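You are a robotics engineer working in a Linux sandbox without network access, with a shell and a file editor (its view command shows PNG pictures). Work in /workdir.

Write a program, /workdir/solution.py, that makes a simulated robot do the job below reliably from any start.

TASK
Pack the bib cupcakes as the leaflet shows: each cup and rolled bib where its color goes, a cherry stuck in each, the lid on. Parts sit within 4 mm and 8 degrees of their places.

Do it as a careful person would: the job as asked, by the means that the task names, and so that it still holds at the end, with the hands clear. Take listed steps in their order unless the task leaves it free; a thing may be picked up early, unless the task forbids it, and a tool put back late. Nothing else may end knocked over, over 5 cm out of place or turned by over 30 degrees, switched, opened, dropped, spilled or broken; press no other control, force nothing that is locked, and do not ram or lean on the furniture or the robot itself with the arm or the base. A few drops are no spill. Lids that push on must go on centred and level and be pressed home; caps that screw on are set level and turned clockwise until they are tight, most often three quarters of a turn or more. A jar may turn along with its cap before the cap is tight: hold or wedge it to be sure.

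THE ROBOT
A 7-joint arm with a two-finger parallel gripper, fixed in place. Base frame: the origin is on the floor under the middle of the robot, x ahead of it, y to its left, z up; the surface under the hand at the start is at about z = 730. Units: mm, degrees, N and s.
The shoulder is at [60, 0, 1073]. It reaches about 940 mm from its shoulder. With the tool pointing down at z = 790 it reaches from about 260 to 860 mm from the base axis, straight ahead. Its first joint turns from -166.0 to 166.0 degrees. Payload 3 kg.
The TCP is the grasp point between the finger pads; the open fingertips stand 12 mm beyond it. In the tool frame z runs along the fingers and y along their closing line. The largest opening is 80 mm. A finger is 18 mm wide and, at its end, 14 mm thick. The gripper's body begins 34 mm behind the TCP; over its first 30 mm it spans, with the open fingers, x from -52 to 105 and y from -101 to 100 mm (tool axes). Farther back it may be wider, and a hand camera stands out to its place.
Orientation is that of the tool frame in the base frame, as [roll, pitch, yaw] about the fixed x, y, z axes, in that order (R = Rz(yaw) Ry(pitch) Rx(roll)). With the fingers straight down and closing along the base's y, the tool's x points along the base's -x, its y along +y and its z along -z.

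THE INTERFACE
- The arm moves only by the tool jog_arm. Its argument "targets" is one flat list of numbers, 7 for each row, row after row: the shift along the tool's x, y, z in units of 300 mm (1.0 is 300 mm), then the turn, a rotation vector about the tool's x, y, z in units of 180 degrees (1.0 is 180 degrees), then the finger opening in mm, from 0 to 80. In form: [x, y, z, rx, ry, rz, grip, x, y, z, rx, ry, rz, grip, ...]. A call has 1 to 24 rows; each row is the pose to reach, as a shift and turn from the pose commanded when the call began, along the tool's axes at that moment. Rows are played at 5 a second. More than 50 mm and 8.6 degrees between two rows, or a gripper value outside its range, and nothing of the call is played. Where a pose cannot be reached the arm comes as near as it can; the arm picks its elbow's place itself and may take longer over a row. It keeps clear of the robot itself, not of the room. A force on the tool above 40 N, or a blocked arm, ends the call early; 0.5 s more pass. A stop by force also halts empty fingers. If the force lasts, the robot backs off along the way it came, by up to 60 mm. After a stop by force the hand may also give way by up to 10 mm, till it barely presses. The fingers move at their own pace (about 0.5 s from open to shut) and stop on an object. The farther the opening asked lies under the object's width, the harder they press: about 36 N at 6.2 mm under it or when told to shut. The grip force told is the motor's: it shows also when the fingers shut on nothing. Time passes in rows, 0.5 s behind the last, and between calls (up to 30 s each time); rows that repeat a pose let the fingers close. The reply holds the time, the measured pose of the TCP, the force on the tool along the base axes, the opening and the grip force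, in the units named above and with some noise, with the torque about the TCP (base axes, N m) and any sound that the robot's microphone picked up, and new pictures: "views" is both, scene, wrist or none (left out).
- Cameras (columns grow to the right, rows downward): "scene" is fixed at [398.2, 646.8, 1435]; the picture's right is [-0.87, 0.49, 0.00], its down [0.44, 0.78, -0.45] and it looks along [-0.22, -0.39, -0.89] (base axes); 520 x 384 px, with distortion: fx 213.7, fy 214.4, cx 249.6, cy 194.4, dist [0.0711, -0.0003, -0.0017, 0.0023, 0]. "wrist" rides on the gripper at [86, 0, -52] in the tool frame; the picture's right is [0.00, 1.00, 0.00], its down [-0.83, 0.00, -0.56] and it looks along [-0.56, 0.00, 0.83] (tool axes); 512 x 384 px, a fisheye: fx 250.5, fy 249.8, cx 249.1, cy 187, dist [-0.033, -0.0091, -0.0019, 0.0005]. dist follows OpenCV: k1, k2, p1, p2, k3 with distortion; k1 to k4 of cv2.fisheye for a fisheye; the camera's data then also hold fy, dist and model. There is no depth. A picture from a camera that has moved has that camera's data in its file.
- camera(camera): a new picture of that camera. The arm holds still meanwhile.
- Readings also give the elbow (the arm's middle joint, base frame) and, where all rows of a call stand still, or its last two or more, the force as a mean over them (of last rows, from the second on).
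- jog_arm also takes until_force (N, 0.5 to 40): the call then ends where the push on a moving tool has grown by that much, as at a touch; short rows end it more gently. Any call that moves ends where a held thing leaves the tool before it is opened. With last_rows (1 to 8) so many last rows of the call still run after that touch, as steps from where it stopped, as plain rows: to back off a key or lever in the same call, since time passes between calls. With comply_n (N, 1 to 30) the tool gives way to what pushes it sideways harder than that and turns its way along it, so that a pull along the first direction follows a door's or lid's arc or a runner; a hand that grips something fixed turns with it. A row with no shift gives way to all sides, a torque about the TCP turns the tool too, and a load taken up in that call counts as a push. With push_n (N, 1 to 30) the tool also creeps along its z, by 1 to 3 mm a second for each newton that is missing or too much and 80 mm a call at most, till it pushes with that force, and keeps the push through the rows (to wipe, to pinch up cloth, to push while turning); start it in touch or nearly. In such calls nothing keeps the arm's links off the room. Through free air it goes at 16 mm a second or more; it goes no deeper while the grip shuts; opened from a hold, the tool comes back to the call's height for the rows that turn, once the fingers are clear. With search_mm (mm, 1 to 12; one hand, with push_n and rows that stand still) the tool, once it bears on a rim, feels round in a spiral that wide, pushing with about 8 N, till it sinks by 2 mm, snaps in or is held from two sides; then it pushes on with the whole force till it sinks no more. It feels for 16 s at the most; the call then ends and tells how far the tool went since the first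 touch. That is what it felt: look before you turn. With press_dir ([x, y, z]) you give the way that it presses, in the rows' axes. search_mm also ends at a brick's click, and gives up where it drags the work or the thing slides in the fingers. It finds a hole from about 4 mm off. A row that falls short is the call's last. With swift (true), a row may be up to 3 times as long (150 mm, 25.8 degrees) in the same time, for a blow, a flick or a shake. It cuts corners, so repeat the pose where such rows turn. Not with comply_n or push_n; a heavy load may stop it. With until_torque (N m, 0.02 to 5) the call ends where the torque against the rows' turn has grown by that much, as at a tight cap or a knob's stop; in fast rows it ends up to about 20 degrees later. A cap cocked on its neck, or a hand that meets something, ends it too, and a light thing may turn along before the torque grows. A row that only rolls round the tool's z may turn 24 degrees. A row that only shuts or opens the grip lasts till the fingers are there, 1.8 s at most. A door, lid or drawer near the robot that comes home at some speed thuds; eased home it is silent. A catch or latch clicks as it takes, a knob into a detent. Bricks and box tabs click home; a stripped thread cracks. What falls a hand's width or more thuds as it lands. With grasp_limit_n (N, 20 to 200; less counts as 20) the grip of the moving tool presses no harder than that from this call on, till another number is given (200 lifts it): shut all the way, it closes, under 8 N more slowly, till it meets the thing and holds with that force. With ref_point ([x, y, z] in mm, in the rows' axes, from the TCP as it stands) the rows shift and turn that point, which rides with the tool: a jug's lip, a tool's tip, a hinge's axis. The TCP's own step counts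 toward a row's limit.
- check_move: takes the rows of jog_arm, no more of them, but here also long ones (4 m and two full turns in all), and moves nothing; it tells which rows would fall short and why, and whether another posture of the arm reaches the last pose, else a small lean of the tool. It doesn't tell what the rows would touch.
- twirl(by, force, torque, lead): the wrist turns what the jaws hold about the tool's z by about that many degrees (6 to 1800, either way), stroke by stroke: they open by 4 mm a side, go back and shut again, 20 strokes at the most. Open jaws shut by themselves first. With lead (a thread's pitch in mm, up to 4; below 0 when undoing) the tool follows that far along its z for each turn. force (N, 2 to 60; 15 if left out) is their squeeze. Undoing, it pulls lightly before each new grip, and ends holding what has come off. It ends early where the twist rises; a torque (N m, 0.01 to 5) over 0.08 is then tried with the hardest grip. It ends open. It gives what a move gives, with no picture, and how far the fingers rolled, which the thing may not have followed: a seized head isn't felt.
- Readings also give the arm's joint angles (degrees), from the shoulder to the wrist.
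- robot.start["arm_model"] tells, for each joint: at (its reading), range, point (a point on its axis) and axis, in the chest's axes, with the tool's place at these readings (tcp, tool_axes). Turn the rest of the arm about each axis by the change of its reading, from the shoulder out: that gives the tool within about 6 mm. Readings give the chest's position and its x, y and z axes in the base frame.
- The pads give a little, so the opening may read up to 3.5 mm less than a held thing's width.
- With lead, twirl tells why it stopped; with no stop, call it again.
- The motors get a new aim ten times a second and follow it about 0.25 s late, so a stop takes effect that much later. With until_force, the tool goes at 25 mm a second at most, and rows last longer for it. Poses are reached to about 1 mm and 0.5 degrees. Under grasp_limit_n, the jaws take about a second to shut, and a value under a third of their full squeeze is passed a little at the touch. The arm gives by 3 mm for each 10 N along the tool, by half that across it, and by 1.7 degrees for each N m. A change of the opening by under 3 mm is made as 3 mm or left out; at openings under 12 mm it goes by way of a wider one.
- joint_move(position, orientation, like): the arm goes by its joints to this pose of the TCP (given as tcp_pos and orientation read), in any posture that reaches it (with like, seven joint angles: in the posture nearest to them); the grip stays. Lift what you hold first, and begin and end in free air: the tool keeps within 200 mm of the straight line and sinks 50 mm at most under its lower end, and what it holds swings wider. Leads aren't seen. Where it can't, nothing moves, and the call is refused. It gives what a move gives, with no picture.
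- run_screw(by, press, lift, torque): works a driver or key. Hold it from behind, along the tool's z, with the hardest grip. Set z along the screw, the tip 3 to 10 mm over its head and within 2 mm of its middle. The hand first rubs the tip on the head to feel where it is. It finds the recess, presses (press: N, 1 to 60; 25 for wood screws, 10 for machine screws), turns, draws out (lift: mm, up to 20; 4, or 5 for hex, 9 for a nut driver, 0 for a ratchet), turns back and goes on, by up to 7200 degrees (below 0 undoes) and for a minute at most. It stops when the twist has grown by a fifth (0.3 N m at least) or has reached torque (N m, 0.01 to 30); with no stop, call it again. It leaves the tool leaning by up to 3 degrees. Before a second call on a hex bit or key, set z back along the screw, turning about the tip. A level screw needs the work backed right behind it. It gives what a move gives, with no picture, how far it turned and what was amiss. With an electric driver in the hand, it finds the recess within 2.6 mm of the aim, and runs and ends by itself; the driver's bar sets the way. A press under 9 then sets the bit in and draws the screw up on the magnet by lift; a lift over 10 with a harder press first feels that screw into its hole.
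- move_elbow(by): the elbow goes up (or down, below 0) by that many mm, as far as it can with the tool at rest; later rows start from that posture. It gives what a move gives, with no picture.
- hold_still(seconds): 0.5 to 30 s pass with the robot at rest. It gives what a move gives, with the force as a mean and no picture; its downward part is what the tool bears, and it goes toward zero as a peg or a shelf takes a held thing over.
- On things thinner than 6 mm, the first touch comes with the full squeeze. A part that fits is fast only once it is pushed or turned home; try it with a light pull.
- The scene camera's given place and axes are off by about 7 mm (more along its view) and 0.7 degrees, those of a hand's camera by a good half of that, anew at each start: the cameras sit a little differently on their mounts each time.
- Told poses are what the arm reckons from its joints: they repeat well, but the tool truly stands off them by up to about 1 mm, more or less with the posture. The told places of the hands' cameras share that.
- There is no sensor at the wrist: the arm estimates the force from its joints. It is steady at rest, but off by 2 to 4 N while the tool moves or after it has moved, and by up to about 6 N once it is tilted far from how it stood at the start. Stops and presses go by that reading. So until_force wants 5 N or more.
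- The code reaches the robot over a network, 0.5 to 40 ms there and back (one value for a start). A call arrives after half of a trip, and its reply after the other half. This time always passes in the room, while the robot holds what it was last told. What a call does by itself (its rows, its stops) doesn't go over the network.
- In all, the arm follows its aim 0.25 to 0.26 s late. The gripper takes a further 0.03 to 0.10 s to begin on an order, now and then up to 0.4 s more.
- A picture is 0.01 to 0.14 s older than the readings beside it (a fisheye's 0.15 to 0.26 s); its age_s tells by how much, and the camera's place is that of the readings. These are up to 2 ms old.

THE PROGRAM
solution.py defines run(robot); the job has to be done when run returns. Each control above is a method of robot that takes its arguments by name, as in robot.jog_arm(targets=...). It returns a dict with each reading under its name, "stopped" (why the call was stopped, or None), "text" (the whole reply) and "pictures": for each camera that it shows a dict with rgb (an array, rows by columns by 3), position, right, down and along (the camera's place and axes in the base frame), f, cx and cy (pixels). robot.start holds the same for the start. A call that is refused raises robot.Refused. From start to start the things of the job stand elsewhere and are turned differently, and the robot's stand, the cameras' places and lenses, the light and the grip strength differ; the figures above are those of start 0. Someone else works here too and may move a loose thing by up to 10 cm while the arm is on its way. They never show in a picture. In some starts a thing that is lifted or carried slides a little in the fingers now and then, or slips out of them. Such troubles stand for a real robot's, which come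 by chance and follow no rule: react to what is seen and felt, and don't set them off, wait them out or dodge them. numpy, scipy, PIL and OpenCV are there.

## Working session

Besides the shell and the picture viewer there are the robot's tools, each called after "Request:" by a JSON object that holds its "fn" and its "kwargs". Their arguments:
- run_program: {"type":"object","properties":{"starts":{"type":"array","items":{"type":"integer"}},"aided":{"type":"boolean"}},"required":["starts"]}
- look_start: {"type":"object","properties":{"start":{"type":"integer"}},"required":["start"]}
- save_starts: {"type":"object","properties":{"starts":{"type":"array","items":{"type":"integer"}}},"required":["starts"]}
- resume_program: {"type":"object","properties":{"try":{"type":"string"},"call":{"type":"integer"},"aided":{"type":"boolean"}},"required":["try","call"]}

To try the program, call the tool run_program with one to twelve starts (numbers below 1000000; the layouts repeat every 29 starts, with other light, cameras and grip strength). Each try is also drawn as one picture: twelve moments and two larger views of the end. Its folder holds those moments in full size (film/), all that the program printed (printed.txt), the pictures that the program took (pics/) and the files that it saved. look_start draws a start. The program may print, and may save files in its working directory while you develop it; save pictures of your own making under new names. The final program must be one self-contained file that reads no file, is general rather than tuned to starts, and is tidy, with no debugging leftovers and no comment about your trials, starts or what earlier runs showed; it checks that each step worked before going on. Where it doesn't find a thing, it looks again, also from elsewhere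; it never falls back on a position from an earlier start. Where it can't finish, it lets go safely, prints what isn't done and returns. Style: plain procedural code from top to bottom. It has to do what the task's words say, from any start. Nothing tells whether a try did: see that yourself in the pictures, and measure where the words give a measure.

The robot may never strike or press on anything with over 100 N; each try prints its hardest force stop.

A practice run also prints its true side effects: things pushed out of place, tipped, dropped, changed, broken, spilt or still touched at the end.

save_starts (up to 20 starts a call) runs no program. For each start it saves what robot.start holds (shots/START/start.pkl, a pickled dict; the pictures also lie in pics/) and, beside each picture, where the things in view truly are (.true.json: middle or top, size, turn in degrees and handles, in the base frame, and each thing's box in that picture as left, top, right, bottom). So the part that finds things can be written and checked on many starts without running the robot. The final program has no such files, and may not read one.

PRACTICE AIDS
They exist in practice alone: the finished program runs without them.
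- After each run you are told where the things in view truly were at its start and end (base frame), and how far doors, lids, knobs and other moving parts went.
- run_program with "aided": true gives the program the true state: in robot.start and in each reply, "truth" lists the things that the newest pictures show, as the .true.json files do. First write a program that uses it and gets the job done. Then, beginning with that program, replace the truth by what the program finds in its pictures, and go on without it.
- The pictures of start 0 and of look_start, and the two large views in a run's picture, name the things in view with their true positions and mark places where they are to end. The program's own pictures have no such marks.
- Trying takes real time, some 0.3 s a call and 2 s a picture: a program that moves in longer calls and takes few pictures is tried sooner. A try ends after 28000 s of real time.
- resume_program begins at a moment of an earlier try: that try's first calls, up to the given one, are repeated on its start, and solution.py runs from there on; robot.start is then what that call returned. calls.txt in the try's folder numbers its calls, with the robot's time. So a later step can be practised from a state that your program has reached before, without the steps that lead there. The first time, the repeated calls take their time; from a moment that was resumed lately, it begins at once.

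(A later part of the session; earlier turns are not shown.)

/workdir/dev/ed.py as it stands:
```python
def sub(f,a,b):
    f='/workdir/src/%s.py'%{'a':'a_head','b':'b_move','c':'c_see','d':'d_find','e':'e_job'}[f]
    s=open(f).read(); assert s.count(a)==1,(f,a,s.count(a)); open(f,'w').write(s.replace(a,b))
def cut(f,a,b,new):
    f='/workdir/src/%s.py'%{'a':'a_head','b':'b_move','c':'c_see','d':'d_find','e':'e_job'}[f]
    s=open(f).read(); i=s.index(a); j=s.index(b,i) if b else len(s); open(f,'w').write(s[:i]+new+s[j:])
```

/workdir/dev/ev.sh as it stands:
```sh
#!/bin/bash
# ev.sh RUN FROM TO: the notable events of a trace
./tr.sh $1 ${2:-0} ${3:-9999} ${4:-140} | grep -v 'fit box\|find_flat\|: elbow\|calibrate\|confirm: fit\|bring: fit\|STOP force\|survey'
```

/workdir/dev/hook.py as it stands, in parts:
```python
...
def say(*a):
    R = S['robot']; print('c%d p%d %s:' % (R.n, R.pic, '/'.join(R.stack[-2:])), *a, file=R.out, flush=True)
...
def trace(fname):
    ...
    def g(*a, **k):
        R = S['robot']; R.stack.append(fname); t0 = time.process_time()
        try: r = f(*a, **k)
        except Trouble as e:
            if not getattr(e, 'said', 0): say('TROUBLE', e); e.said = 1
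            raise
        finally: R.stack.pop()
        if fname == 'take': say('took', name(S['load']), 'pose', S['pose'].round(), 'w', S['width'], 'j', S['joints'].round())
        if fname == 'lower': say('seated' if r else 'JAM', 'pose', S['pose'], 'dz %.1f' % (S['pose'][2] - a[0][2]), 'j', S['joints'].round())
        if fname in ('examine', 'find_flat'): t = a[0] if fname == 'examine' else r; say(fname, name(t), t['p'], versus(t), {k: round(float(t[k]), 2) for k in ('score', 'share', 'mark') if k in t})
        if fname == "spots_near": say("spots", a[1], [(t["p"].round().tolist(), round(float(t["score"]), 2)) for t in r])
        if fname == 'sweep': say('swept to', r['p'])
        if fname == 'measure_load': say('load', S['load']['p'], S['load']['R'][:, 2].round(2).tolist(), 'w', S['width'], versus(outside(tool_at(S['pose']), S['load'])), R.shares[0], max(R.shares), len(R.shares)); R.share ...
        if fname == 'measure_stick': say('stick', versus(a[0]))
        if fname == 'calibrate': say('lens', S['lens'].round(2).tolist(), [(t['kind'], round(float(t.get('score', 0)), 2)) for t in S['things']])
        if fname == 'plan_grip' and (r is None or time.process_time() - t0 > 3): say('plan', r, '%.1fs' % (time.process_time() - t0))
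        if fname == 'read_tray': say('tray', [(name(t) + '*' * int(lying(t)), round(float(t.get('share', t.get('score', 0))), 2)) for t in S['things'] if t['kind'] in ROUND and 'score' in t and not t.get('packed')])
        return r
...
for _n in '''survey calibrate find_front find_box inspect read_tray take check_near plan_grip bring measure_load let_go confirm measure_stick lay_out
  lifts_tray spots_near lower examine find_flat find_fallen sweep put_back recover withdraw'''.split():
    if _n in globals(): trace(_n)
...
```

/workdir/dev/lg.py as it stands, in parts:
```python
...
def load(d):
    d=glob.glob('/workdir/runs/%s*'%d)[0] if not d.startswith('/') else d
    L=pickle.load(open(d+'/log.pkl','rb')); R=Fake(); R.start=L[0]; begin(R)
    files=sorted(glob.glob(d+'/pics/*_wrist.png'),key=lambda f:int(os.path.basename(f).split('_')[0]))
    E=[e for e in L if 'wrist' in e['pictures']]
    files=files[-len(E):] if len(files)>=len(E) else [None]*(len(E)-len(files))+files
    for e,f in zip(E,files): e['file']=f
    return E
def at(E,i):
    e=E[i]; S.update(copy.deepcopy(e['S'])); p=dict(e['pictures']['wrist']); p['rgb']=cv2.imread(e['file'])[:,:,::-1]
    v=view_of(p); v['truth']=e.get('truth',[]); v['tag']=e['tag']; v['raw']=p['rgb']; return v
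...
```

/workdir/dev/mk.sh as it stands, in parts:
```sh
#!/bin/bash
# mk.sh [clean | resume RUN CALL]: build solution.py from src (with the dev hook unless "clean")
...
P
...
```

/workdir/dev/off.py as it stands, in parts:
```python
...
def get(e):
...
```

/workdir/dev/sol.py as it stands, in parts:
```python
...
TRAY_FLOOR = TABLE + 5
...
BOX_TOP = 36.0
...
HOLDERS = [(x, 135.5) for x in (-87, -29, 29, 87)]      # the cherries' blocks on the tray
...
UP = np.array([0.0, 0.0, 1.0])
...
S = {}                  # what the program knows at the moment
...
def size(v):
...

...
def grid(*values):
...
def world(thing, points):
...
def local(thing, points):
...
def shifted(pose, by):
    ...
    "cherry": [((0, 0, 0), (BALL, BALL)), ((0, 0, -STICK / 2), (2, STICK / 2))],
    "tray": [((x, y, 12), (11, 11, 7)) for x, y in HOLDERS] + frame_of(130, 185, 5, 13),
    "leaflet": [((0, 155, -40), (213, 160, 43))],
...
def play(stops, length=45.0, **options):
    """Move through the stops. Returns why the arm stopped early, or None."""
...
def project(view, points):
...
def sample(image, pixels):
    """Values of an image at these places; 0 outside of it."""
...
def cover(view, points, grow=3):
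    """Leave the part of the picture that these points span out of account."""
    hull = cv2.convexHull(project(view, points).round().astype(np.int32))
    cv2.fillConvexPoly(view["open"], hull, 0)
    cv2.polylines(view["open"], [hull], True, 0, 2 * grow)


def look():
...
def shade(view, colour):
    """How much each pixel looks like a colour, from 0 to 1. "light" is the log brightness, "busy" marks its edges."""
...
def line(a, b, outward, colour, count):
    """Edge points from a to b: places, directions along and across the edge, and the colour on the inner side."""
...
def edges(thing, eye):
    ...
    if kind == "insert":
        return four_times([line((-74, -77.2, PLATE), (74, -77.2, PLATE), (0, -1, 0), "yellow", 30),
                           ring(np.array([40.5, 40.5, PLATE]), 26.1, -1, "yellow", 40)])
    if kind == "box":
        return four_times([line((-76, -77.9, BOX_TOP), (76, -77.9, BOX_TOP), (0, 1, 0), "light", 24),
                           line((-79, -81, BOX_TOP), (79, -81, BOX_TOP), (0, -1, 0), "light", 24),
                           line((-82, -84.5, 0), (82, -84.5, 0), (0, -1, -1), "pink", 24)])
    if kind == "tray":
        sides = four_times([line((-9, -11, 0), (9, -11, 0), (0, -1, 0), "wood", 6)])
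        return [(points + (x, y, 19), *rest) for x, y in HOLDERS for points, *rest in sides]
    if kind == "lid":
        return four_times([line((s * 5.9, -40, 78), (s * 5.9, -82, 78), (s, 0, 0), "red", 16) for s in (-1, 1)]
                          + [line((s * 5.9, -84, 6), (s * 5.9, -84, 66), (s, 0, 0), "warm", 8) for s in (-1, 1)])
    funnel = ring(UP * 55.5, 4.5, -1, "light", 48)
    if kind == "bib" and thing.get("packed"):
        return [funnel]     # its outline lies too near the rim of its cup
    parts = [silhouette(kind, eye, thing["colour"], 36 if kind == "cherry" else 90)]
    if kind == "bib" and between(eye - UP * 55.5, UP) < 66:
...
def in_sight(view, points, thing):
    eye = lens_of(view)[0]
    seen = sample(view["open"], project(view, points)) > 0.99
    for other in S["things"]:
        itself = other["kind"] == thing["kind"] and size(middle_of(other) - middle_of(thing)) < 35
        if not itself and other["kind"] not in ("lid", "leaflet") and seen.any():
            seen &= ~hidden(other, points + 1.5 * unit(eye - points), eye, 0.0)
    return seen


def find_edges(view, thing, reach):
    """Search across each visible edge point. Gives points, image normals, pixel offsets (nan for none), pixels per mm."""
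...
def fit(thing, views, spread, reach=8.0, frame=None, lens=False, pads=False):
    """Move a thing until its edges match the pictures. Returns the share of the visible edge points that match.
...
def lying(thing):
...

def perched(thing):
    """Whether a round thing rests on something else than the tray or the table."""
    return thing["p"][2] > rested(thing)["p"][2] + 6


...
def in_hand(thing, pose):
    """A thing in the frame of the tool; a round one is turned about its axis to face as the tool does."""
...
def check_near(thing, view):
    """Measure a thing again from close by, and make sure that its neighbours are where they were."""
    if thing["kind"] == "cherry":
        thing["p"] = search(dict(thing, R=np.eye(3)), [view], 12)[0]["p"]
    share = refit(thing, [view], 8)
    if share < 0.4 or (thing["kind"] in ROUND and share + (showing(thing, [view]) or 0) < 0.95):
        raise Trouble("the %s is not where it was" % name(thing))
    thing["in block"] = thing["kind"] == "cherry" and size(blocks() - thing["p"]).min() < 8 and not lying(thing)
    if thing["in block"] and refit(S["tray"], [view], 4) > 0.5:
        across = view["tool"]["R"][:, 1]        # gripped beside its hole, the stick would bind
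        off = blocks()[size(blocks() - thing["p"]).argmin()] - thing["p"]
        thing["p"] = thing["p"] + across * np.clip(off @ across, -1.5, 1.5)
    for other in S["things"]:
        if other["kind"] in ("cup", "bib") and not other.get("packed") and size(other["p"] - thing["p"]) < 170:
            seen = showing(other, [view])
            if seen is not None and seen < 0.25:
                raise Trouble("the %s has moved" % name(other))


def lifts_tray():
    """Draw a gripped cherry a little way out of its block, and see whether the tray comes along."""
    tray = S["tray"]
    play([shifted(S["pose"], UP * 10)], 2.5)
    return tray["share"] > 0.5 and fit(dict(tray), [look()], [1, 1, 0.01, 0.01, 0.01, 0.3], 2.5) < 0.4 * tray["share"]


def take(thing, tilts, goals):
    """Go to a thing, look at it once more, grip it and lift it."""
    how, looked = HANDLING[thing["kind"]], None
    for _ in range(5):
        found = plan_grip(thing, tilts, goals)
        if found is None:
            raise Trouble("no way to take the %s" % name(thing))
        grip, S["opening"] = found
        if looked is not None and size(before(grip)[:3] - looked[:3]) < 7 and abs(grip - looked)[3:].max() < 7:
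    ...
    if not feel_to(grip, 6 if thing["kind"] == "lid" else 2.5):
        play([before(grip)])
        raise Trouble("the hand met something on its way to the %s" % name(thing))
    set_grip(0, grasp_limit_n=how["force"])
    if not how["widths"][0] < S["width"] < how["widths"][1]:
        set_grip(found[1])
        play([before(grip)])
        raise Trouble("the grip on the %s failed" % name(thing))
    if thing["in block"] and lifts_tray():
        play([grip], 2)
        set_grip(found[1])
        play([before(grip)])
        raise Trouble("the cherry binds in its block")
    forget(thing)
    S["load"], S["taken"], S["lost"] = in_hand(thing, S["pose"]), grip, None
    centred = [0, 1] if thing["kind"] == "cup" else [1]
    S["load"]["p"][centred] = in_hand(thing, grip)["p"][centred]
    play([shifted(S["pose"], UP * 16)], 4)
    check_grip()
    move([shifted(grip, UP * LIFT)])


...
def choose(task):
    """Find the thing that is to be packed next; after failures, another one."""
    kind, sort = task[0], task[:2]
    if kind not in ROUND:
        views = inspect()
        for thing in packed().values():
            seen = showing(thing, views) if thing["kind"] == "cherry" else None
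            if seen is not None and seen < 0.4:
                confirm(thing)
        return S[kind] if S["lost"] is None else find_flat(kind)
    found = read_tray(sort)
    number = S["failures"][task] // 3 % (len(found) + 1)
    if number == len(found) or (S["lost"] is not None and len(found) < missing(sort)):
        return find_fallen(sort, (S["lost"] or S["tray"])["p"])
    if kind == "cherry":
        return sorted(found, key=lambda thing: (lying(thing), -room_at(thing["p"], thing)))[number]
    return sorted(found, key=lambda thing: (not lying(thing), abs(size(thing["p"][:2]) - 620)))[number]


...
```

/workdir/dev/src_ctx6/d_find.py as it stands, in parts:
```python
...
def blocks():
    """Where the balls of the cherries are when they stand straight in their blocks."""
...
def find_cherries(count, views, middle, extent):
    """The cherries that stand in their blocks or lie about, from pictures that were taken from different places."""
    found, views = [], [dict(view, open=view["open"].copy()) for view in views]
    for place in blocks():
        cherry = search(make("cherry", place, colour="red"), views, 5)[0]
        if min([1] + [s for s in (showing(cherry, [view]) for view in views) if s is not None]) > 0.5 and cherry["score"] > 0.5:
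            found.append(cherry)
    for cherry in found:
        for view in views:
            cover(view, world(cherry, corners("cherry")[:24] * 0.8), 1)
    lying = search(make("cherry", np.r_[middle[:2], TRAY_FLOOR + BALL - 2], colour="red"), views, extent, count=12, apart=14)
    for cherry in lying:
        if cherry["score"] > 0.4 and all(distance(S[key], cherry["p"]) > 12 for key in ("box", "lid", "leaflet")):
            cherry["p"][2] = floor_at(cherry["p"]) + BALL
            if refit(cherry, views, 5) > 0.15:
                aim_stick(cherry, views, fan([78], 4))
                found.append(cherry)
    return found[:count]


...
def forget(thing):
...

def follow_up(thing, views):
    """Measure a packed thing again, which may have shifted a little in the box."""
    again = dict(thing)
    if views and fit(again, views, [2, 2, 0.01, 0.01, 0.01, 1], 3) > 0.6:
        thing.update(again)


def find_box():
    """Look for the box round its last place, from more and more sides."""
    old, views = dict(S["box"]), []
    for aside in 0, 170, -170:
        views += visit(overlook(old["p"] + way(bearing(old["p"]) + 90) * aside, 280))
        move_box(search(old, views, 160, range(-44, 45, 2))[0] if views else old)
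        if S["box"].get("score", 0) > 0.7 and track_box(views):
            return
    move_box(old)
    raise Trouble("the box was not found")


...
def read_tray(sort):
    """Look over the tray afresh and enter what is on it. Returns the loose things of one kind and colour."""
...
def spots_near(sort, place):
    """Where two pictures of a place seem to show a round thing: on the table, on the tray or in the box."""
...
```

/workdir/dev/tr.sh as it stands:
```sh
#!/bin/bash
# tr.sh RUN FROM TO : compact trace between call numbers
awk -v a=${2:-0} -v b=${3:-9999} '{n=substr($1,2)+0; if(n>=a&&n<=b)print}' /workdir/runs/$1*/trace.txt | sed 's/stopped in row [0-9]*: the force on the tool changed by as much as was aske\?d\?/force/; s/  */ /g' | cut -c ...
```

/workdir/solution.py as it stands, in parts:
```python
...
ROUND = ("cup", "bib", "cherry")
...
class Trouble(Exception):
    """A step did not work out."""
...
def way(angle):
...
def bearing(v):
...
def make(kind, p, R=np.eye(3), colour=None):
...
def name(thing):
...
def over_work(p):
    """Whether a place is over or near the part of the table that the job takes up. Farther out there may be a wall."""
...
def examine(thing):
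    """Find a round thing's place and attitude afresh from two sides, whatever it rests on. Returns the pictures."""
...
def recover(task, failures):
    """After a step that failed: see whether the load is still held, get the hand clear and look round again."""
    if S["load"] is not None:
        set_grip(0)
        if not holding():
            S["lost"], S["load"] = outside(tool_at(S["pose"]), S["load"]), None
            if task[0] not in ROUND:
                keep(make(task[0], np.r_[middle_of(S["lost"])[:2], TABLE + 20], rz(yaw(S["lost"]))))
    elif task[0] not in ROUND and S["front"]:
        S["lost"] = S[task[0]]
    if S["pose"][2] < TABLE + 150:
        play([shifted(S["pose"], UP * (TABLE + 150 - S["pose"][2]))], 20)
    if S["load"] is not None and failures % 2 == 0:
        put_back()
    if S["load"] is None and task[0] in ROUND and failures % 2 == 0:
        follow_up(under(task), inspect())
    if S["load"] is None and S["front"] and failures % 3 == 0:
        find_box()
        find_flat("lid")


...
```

View /workdir/dev/a.png

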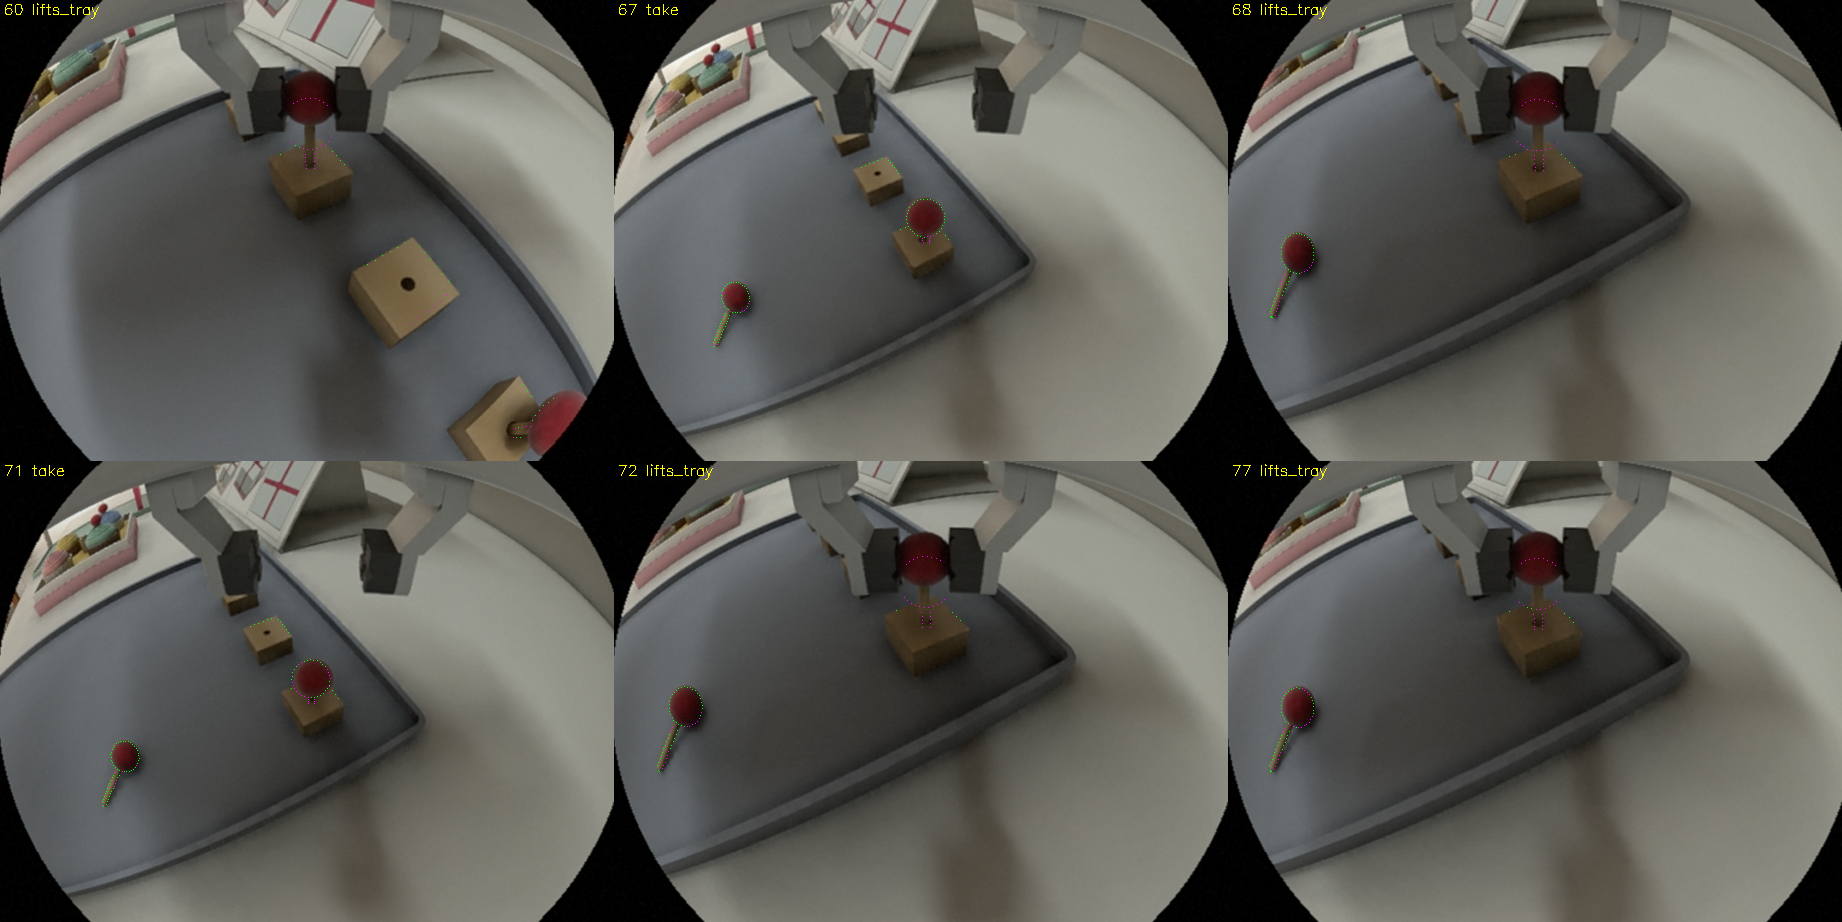

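```bash
cd /workdir/dev; grep -H "slipped\|leaves the tool\|left the tool\|SOUND" ../runs/0[23]*/trace.txt | sed 's#../runs/##; s#/trace.txt##' | cut -c1-200 | head -40; ./ev.sh 032_start184 | grep -B3 -A3 "met something"; grep -B2 "met something" ../runs/032_start184/trace.txt | cut -c1-200
```

```text
021_start64:c163 p39 pack_round/bring: STOP stopped in row 7: the held thing left the tool; the commanded pose is  [394.6 406.2 868. ] F [ 0.3  0.4 -0.9] w 22.3
021_start64:c163 p39 pack_round/bring: TROUBLE the arm stopped: stopped in row 7: the held thing left the tool; the commanded pose is now the measured one
024_start72:c29 p10 pack_insert/bring: TROUBLE the insert has slipped out of the hand
026_start121:c416 p112 take: STOP stopped in row 4: the held thing left the tool; the commanded pose is  [561.1 337.2 836.4] F [ 2.4 -2.2 -0.6] w 0.0
026_start121:c416 p112 take: TROUBLE the arm stopped: stopped in row 4: the held thing left the tool; the commanded pose is now the measured one
029_start177:c191 p47 bring: STOP stopped in row 8: the held thing left the tool; the commanded pose is  [445.8 465.3 856.4] F [ 0.1 -1.2  0.4] w 0.0
029_start177:c191 p47 bring: TROUBLE the arm stopped: stopped in row 8: the held thing left the tool; the commanded pose is now the measured one
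032_start176:c180 p45 take: STOP stopped in row 4: the held thing left the tool; the commanded pose is  [538.8 373.1 864.5] F [-0.1 -2.1  1. ] w 0.0
032_start176:c180 p45 take: TROUBLE the arm stopped: stopped in row 4: the held thing left the tool; the commanded pose is now the measured one
032_start176:c198 p50 lay_out: STOP stopped in row 8: the held thing left the tool; the commanded pose is  [568.3 283.9 803. ] F [-0.2 -0.5  0.2] w 0.0
032_start176:c198 p50 lay_out: TROUBLE the arm stopped: stopped in row 8: the held thing left the tool; the commanded pose is now the measured one
c258 p70 : stick err [-0.1 -0.3 0.1] dir 1 lean 78.0/78
c258 p70 : plan None 0.1s
c260 p71 take/check_near: fit cherry 0.99 err [ 1.5 -0.1 0.1] dir -0 lean 78.0/78
c264 p71 lay_out/take: TROUBLE the hand met something on its way to the cherry
c269 p73 : tray [('cherry*', 0.45), ('cherry*', 0.36)]
c273 p75 : stick err [ 0.3 -0.7 0.1] dir 0 lean 78.0/78
c273 p75 : plan None 0.1s
c275 p76 take/check_near: fit cherry 0.99 err [0.9 0.3 0.1] dir 0 lean 78.0/78
c280 p76 lay_out/take: TROUBLE the hand met something on its way to the cherry
c283 p77 recover: fit pink bib 1.00 err [1. 0.5 0. ] lean 0.0/0
c288 p79 : tray [('cherry*', 0.45), ('cherry*', 0.31)]
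c292 p81 : stick err [ 0.6 -0.7 0.1] dir 1 lean 78.0/78
c262 p71 lay_out/take: STOP stopped in row 19: the force on the tool changed by as much as was ask [656.2 393.3 761. ] F [ 0.5 -1.3  3.1] w 33.6
c263 p71 lay_out/take: STOP stopped in row 4: the force on the tool changed by as much as was aske [656.4 393.2 761. ] F [ 1.3 -0.5  2.5] w 33.4
c264 p71 lay_out/take: TROUBLE the hand met something on its way to the cherry
--
c278 p76 lay_out/take: STOP stopped in row 7: the force on the tool changed by as much as was aske [655.8 393.7 754.3] F [ 0.3 -0.5  2.8] w 22.6
c279 p76 lay_out/take: STOP stopped in row 3: the force on the tool changed by as much as was aske [656.  393.8 754.4] F [-0.2  0.6  1.9] w 22.6
c280 p76 lay_out/take: TROUBLE the hand met something on its way to the cherry
```

```bash
cd /workdir/dev; ./tr.sh 032_start184 250 330 170 | grep -v "fit box"; python lg.py 032_start184 3 1.2 1 70 71 76
```

```text
c251 p66 read_tray: elbow [ 34. 7. 1. 127. -0. 46. 4.] t 547.7 moved [-0.3 0. 0.5]
c254 p68 : tray [('cherry*', 0.34), ('cherry*', 0.46)]
c258 p70 : stick err [-0.1 -0.3 0.1] dir 1 lean 78.0/78
c258 p70 : plan None 0.1s
c260 p71 take/check_near: fit cherry 0.99 err [ 1.5 -0.1 0.1] dir -0 lean 78.0/78
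c262 p71 lay_out/take: STOP force [656.2 393.3 761. ] F [ 0.5 -1.3 3.1] w 33.6
c263 p71 lay_out/take: STOP force [656.4 393.2 761. ] F [ 1.3 -0.5 2.5] w 33.4
c264 p71 lay_out/take: TROUBLE the hand met something on its way to the cherry
c269 p73 : tray [('cherry*', 0.45), ('cherry*', 0.36)]
c273 p75 : stick err [ 0.3 -0.7 0.1] dir 0 lean 78.0/78
c273 p75 : plan None 0.1s
c275 p76 take/check_near: fit cherry 0.99 err [0.9 0.3 0.1] dir 0 lean 78.0/78
c277 p76 lay_out/take: STOP force [656.3 393.6 761.3] F [ 0.8 -0.7 2. ] w 22.6
c278 p76 lay_out/take: STOP force [655.8 393.7 754.3] F [ 0.3 -0.5 2.8] w 22.6
c279 p76 lay_out/take: STOP force [656. 393.8 754.4] F [-0.2 0.6 1.9] w 22.6
c280 p76 lay_out/take: TROUBLE the hand met something on its way to the cherry
c283 p77 recover: fit pink bib 1.00 err [1. 0.5 0. ] lean 0.0/0
c285 p77 read_tray: elbow [ 36. 7. -1. 127. 0. 46. 3.] t 618.7 moved [-0.5 0. -0.2]
c288 p79 : tray [('cherry*', 0.45), ('cherry*', 0.31)]
c292 p81 : stick err [ 0.6 -0.7 0.1] dir 1 lean 78.0/78
c292 p81 : plan None 0.1s
c294 p82 take/check_near: fit cherry 0.97 err [ 1.6 -0. 0.1] dir -0 lean 78.0/78
c296 p82 lay_out/take: STOP force [656.7 392.9 760.5] F [ 0.7 -1.4 1.5] w 34.3
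c300 p82 lay_out: took cherry pose [657. 392. 834. 24. 0. 0.] w 16.1 j [37. 46. -5. 86. 5. 48. 6.]
c302 p82 lay_out: STOP force [541.9 297.9 749. ] F [0.1 0. 1.6] w 16.1
c309 p84 : examine cherry [539.8 298.2 744. ] err [ 0.8 -0.3 0.8] dir 1 lean 80.0/78 {'score': 0.94, 'share': 0.97, 'mark': 0.9}
c314 p86 : stick err [ 0.5 -0. 0.1] dir -1 lean 78.0/78
c316 p87 take/check_near: fit cherry 1.00 err [0.4 0.2 0.1] dir -1 lean 78.0/78
c321 p87 : took cherry pose [540. 299. 837. 65. -40. 0.] w 16.6 j [ 40. 42. -3. 91. -15. 83. -21.]
c322 p88 : load [-5. -0.1 6.2] [-0.63, 0.01, -0.78] w 16.6 err [0.4 0.4 0.2] dir -1 lean 78.6/80 0.98 0.98 1
c325 p89 bring: load [-5. 0.4 5.3] [-0.63, 0.01, -0.78] w 16.6 err [0.1 0.2 0.5] lean 0.6/1 0.88 0.88 1
c327 p89 bring: seated pose [324. 512.5 808.5 118.7 39.2 1.1] dz 3.8 j [ 35. 32. 25. 124. 69. 24. -128.]
```

View /workdir/dev/a.png

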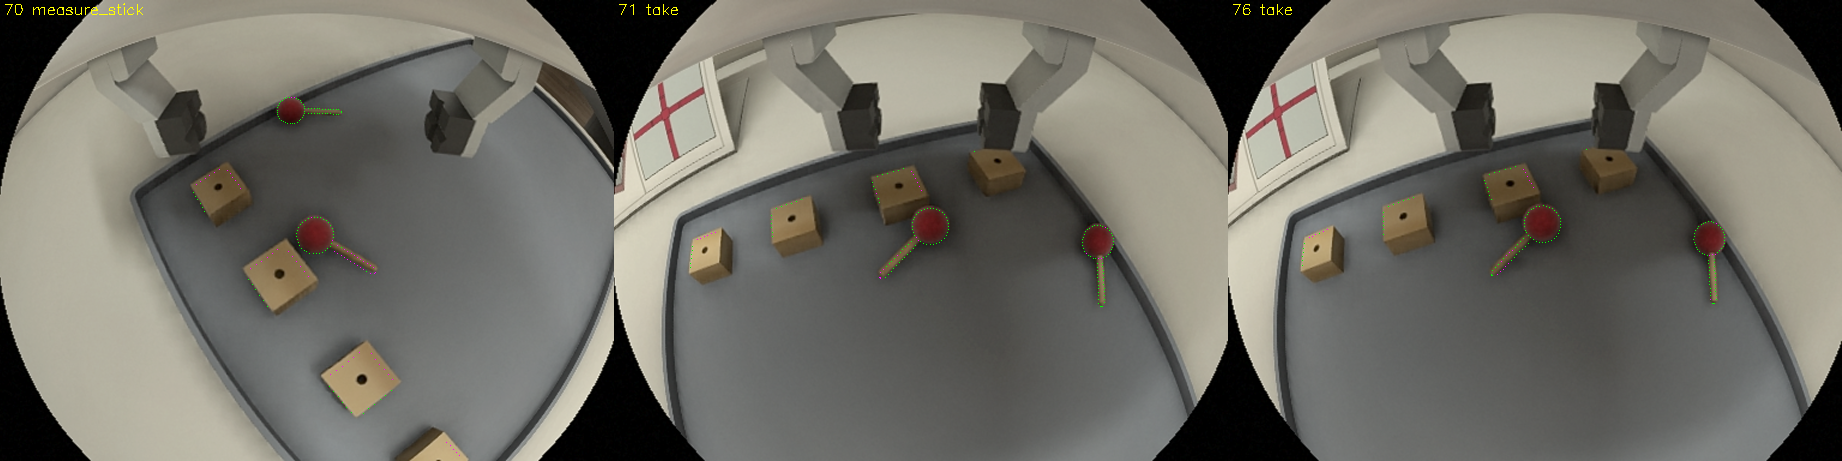

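```bash
cd /workdir/dev; cat > q25.py <<'E'
from lg import *
for run in sys.argv[1:]:
    E=load(run); V=[]
    for i,e in enumerate(E):
        if (e['tag'].endswith('take') or e['tag'].endswith('measure_stick')) and sum(1 for t in e['S']['things'] if t.get('packed'))>=9:
            V.append(at(E,i)); tr=dict(S['tray'])
    S['things']=[]
    q=fit(tr,V,[5,5,1,.01,.01,3],4); out={}
    for v in V:
        P,n,o,s=find_edges(v,tr,3); l=local(tr,P); h=np.array(HOLDERS); k=abs(l[:,:1]-h[:,0]).argmin(1); d=l[:,:2]-h[k]
        for dd,oo,kk in zip(d,o/s,k):
            if np.isfinite(oo): out.setdefault(('x' if abs(dd[0])>10.5 else 'y')+('+' if dd[abs(dd).argmax()]>0 else '-'),[]).append(oo)
    print(run,len(V),round(q,2),'z',tr['p'][2].round(1),{k:(round(float(np.median(x)),1),len(x)) for k,x in sorted(out.items())})
E
python q25.py 032_start184 032_start180 032_start176 032_start182 032_start206 029_start175 029_start178
```

```text
032_start184 27 0.78 z 732.0 {'x+': (0.2, 202), 'x-': (0.4, 291), 'y+': (0.1, 394), 'y-': (1.3, 89)}
032_start180 14 0.65 z 730.5 {'x+': (2.0, 30), 'x-': (0.0, 122), 'y+': (-0.0, 149)}
032_start176 23 0.82 z 731.6 {'x+': (0.0, 235), 'x-': (0.3, 202), 'y+': (0.1, 277), 'y-': (0.2, 108)}
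032_start182 10 0.69 z 731.0 {'x+': (0.2, 44), 'x-': (0.7, 69), 'y+': (-0.1, 84)}
032_start206 10 0.81 z 731.1 {'x+': (0.3, 73), 'x-': (0.4, 98), 'y+': (-0.2, 145)}
029_start175 22 0.65 z 731.1 {'x+': (0.5, 143), 'x-': (0.2, 232), 'y+': (0.2, 245), 'y-': (1.7, 78)}
029_start178 26 0.83 z 731.6 {'x+': (0.2, 149), 'x-': (-0.1, 225), 'y+': (0.0, 299), 'y-': (0.3, 78)}
```

```bash
cd /workdir/dev; cat ed.py; python - <<'E'
from ed import *
sub('b','"tray": [((x, y, 12), (11, 11, 7)) for x, y in HOLDERS]','"tray": [((x, y, 12.5), (11.5, 11.5, 7.5)) for x, y in HOLDERS]')
sub('c','''line((-9, -11, 0), (9, -11, 0), (0, -1, 0), "wood", 6)])
        return [(points + (x, y, 19), *rest)''','''line((-9, -11.2, 0), (9, -11.2, 0), (0, -1, 0), "wood", 6)])
        return [(points + (x, y, 20), *rest)''')
cut('d','def follow_up(thing, views):','def find_box():','''def follow_up(thing, views):
    """Measure a thing again that may have shifted a little. Returns whether the pictures show it well enough."""
    again = dict(thing)
    found = bool(views) and fit(again, views, [2, 2, 0.01, 0.01, 0.01, 1], 3.5) > 0.6
    if found:
        thing.update(again)
    return found


''')
sub('d','''    found, views = [], [dict(view, open=view["open"].copy()) for view in views]
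    for place in blocks():''','''    found, views = [], [dict(view, open=view["open"].copy()) for view in views]
    for view in views:
        cover(view, world(S["box"], grid([-80, 80], [-80, 80], [BOX_TOP, 80])), 0)
    for place in blocks():''')
sub('c','''    cv2.polylines(view["open"], [hull], True, 0, 2 * grow)''','''    cv2.polylines(view["open"], [hull], True, 0, 2 * grow + 1)''')
cut('e','''    thing["in block"] = thing["kind"] == "cherry" and size''','''    for other in S["things"]:
        if other["kind"] in ("cup", "bib") and not other.get("packed") and size''','''    if thing["kind"] == "cherry" and follow_up(S["tray"], [view]) and in_block(thing):
        across = view["tool"]["R"][:, 1]        # gripped beside its hole, the stick would bind
        off = blocks()[size(blocks() - thing["p"]).argmin()] - thing["p"]
        thing["p"] = thing["p"] + across * np.clip(off @ across, -1.5, 1.5)
''')
cut('e','def lifts_tray():','def take(','''def lifts_tray(cherry):
    """Draw a gripped cherry a little way out of its block, and see whether the block comes along."""
    first = look()
    pixels = project(first, cherry["p"] + grid(range(-24, 25, 2), range(-24, 25, 2), [-26]))
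    play([shifted(S["pose"], UP * 10)], 2.5)
    one, two = (sample((shade(view, "wood") + shade(view, "brown")) * first["open"], pixels) for view in (first, look()))
    return np.minimum(one, two).sum() > 0.85 * np.maximum(one, two).sum()


''')
sub('e','''def perched(thing):''','''def in_block(thing):
    return thing["kind"] == "cherry" and not lying(thing) and size(blocks() - thing["p"]).min() < 8


def perched(thing):''')
sub('e','''    if thing["in block"] and lifts_tray():
        play([grip], 2)''','''    load = in_hand(thing, S["pose"])
    centred = [0, 1] if thing["kind"] == "cup" else [1]
    load["p"][centred] = in_hand(thing, grip)["p"][centred]
    if in_block(thing) and lifts_tray(thing):
        play([grip], 2)''')
sub('e','''    S["load"], S["taken"], S["lost"] = in_hand(thing, S["pose"]), grip, None
    centred = [0, 1] if thing["kind"] == "cup" else [1]
    S["load"]["p"][centred] = in_hand(thing, grip)["p"][centred]
''','''    S["load"], S["taken"], S["lost"] = load, grip, None
''')
sub('e','''    found = read_tray(sort)
    number =''','''    lost = S["lost"]
    if lost is not None and abs(local(S["box"], lost["p"])[:2]).max() < 80 and S["failures"][task] % 4:
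        forget(lost)
        for thing in spots_near(sort, np.r_[lost["p"][:2], TRAY_FLOOR])[:2]:
            if confirmed(thing):
                return thing
    found = read_tray(sort)
    number =''')
E
grep -n "def find_fallen" -A22 ../src/d_find.py
```

```text
def sub(f,a,b):
    f='/workdir/src/%s.py'%{'a':'a_head','b':'b_move','c':'c_see','d':'d_find','e':'e_job'}[f]
    s=open(f).read(); assert s.count(a)==1,(f,a,s.count(a)); open(f,'w').write(s.replace(a,b))
def cut(f,a,b,new):
    f='/workdir/src/%s.py'%{'a':'a_head','b':'b_move','c':'c_see','d':'d_find','e':'e_job'}[f]
    s=open(f).read(); i=s.index(a); j=s.index(b,i) if b else len(s); open(f,'w').write(s[:i]+new+s[j:])
390:def find_fallen(sort, place):
391-    """Look for a round thing near a place, and then farther and farther from it."""
392-    place = np.r_[place[:2], TRAY_FLOOR]
393-    others = [way(bearing(S["box"]["p"]) + angle) * reach + UP * TRAY_FLOOR
394-              for reach, angles in ((430, (-80, -40, 0, 40, 80)), (760, (-65, -39, -13, 13, 39, 65))) for angle in angles]
395-    others = [p for p in others if over_work(p) and size(p - place) > 120]
396-    for middle in [place] + sorted(others, key=lambda p: size(p - place)):
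397-        for thing in spots_near(sort, middle)[:3]:
398-            S["things"].append(thing)
399-            try:
400-                examine(thing)
401-                return thing
402-            except Trouble:
403-                forget(thing)
404-    raise Trouble("no %s was found" % name(make(sort[0], place, colour=sort[1])))
405-
406-
407-def measure_stick(cherry):
408-    """Find which way the stick of a lying cherry points, from both of its sides."""
409-    planes = []
410-    for angles in (90, 60, 120), (-90, -60, -120), (0,), (180,):
411-        headings = [bearing(cherry["R"][:, 2]) + angle - bearing(cherry["p"]) for angle in angles]
412-        for view in visit(overlook(cherry["p"], 70, 0, headings)) if len(planes) < 2 else []:
```

```bash
cd /workdir/dev; python - <<'E'
from ed import *
cut('d','def find_fallen(sort, place):','def measure_stick','''def find_near(sort, place):
    """Look for a round thing near a place. Returns None if it is not there."""
    for thing in spots_near(sort, np.r_[place[:2], TRAY_FLOOR])[:3]:
        S["things"].append(thing)
        try:
            examine(thing)
            return thing
        except Trouble:
            forget(thing)
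    return None


def find_fallen(sort, place):
    """Look for a round thing near a place, and then farther and farther from it."""
    others = [way(bearing(S["box"]["p"]) + angle) * reach + UP * place[2]
              for reach, angles in ((430, (-80, -40, 0, 40, 80)), (760, (-65, -39, -13, 13, 39, 65))) for angle in angles]
    others = [p for p in others if over_work(p) and size(p - place) > 120]
    for middle in [place] + sorted(others, key=lambda p: size(p - place)):
        thing = find_near(sort, middle)
        if thing is not None:
            return thing
    raise Trouble("no %s was found" % name(make(sort[0], place, colour=sort[1])))


''')
cut('e','    lost = S["lost"]\n','    found = read_tray(sort)','''    if S["lost"] is not None and abs(local(S["box"], S["lost"]["p"])[:2]).max() < 80 and S["failures"][task] % 6 < 4:
        forget(S["lost"])
        thing = find_near(sort, S["lost"]["p"])
        if thing is not None:
            return thing
''')
sub('e','''    elif task[0] not in ROUND and S["front"]:''','''    elif task[0] not in ROUND and S["front"] and S["lost"] is None:''')
E
sed -i 's/lifts_tray spots_near/lifts_tray find_near spots_near/' hook.py
python - <<'E'
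import re
s=open('/workdir/dev/hook.py').read()
s=s.replace("        if fname == 'sweep':","        if fname == 'lifts_tray': say('lifts', r)\n        if fname == 'sweep':")
open('/workdir/dev/hook.py','w').write(s)
E
./mk.sh; grep -n "np.minimum(one, two).sum() > 0.85" ../solution.py; sed -i 's/    return np.minimum(one, two).sum() > 0.85 \* np.maximum(one, two).sum()/    say("overlap", np.minimum(one, two).sum(), np.maximum(one, two).sum())\n&/' ../solution.py
```

```text
1825 solution.py
1355:    return np.minimum(one, two).sum() > 0.85 * np.maximum(one, two).sum()
```

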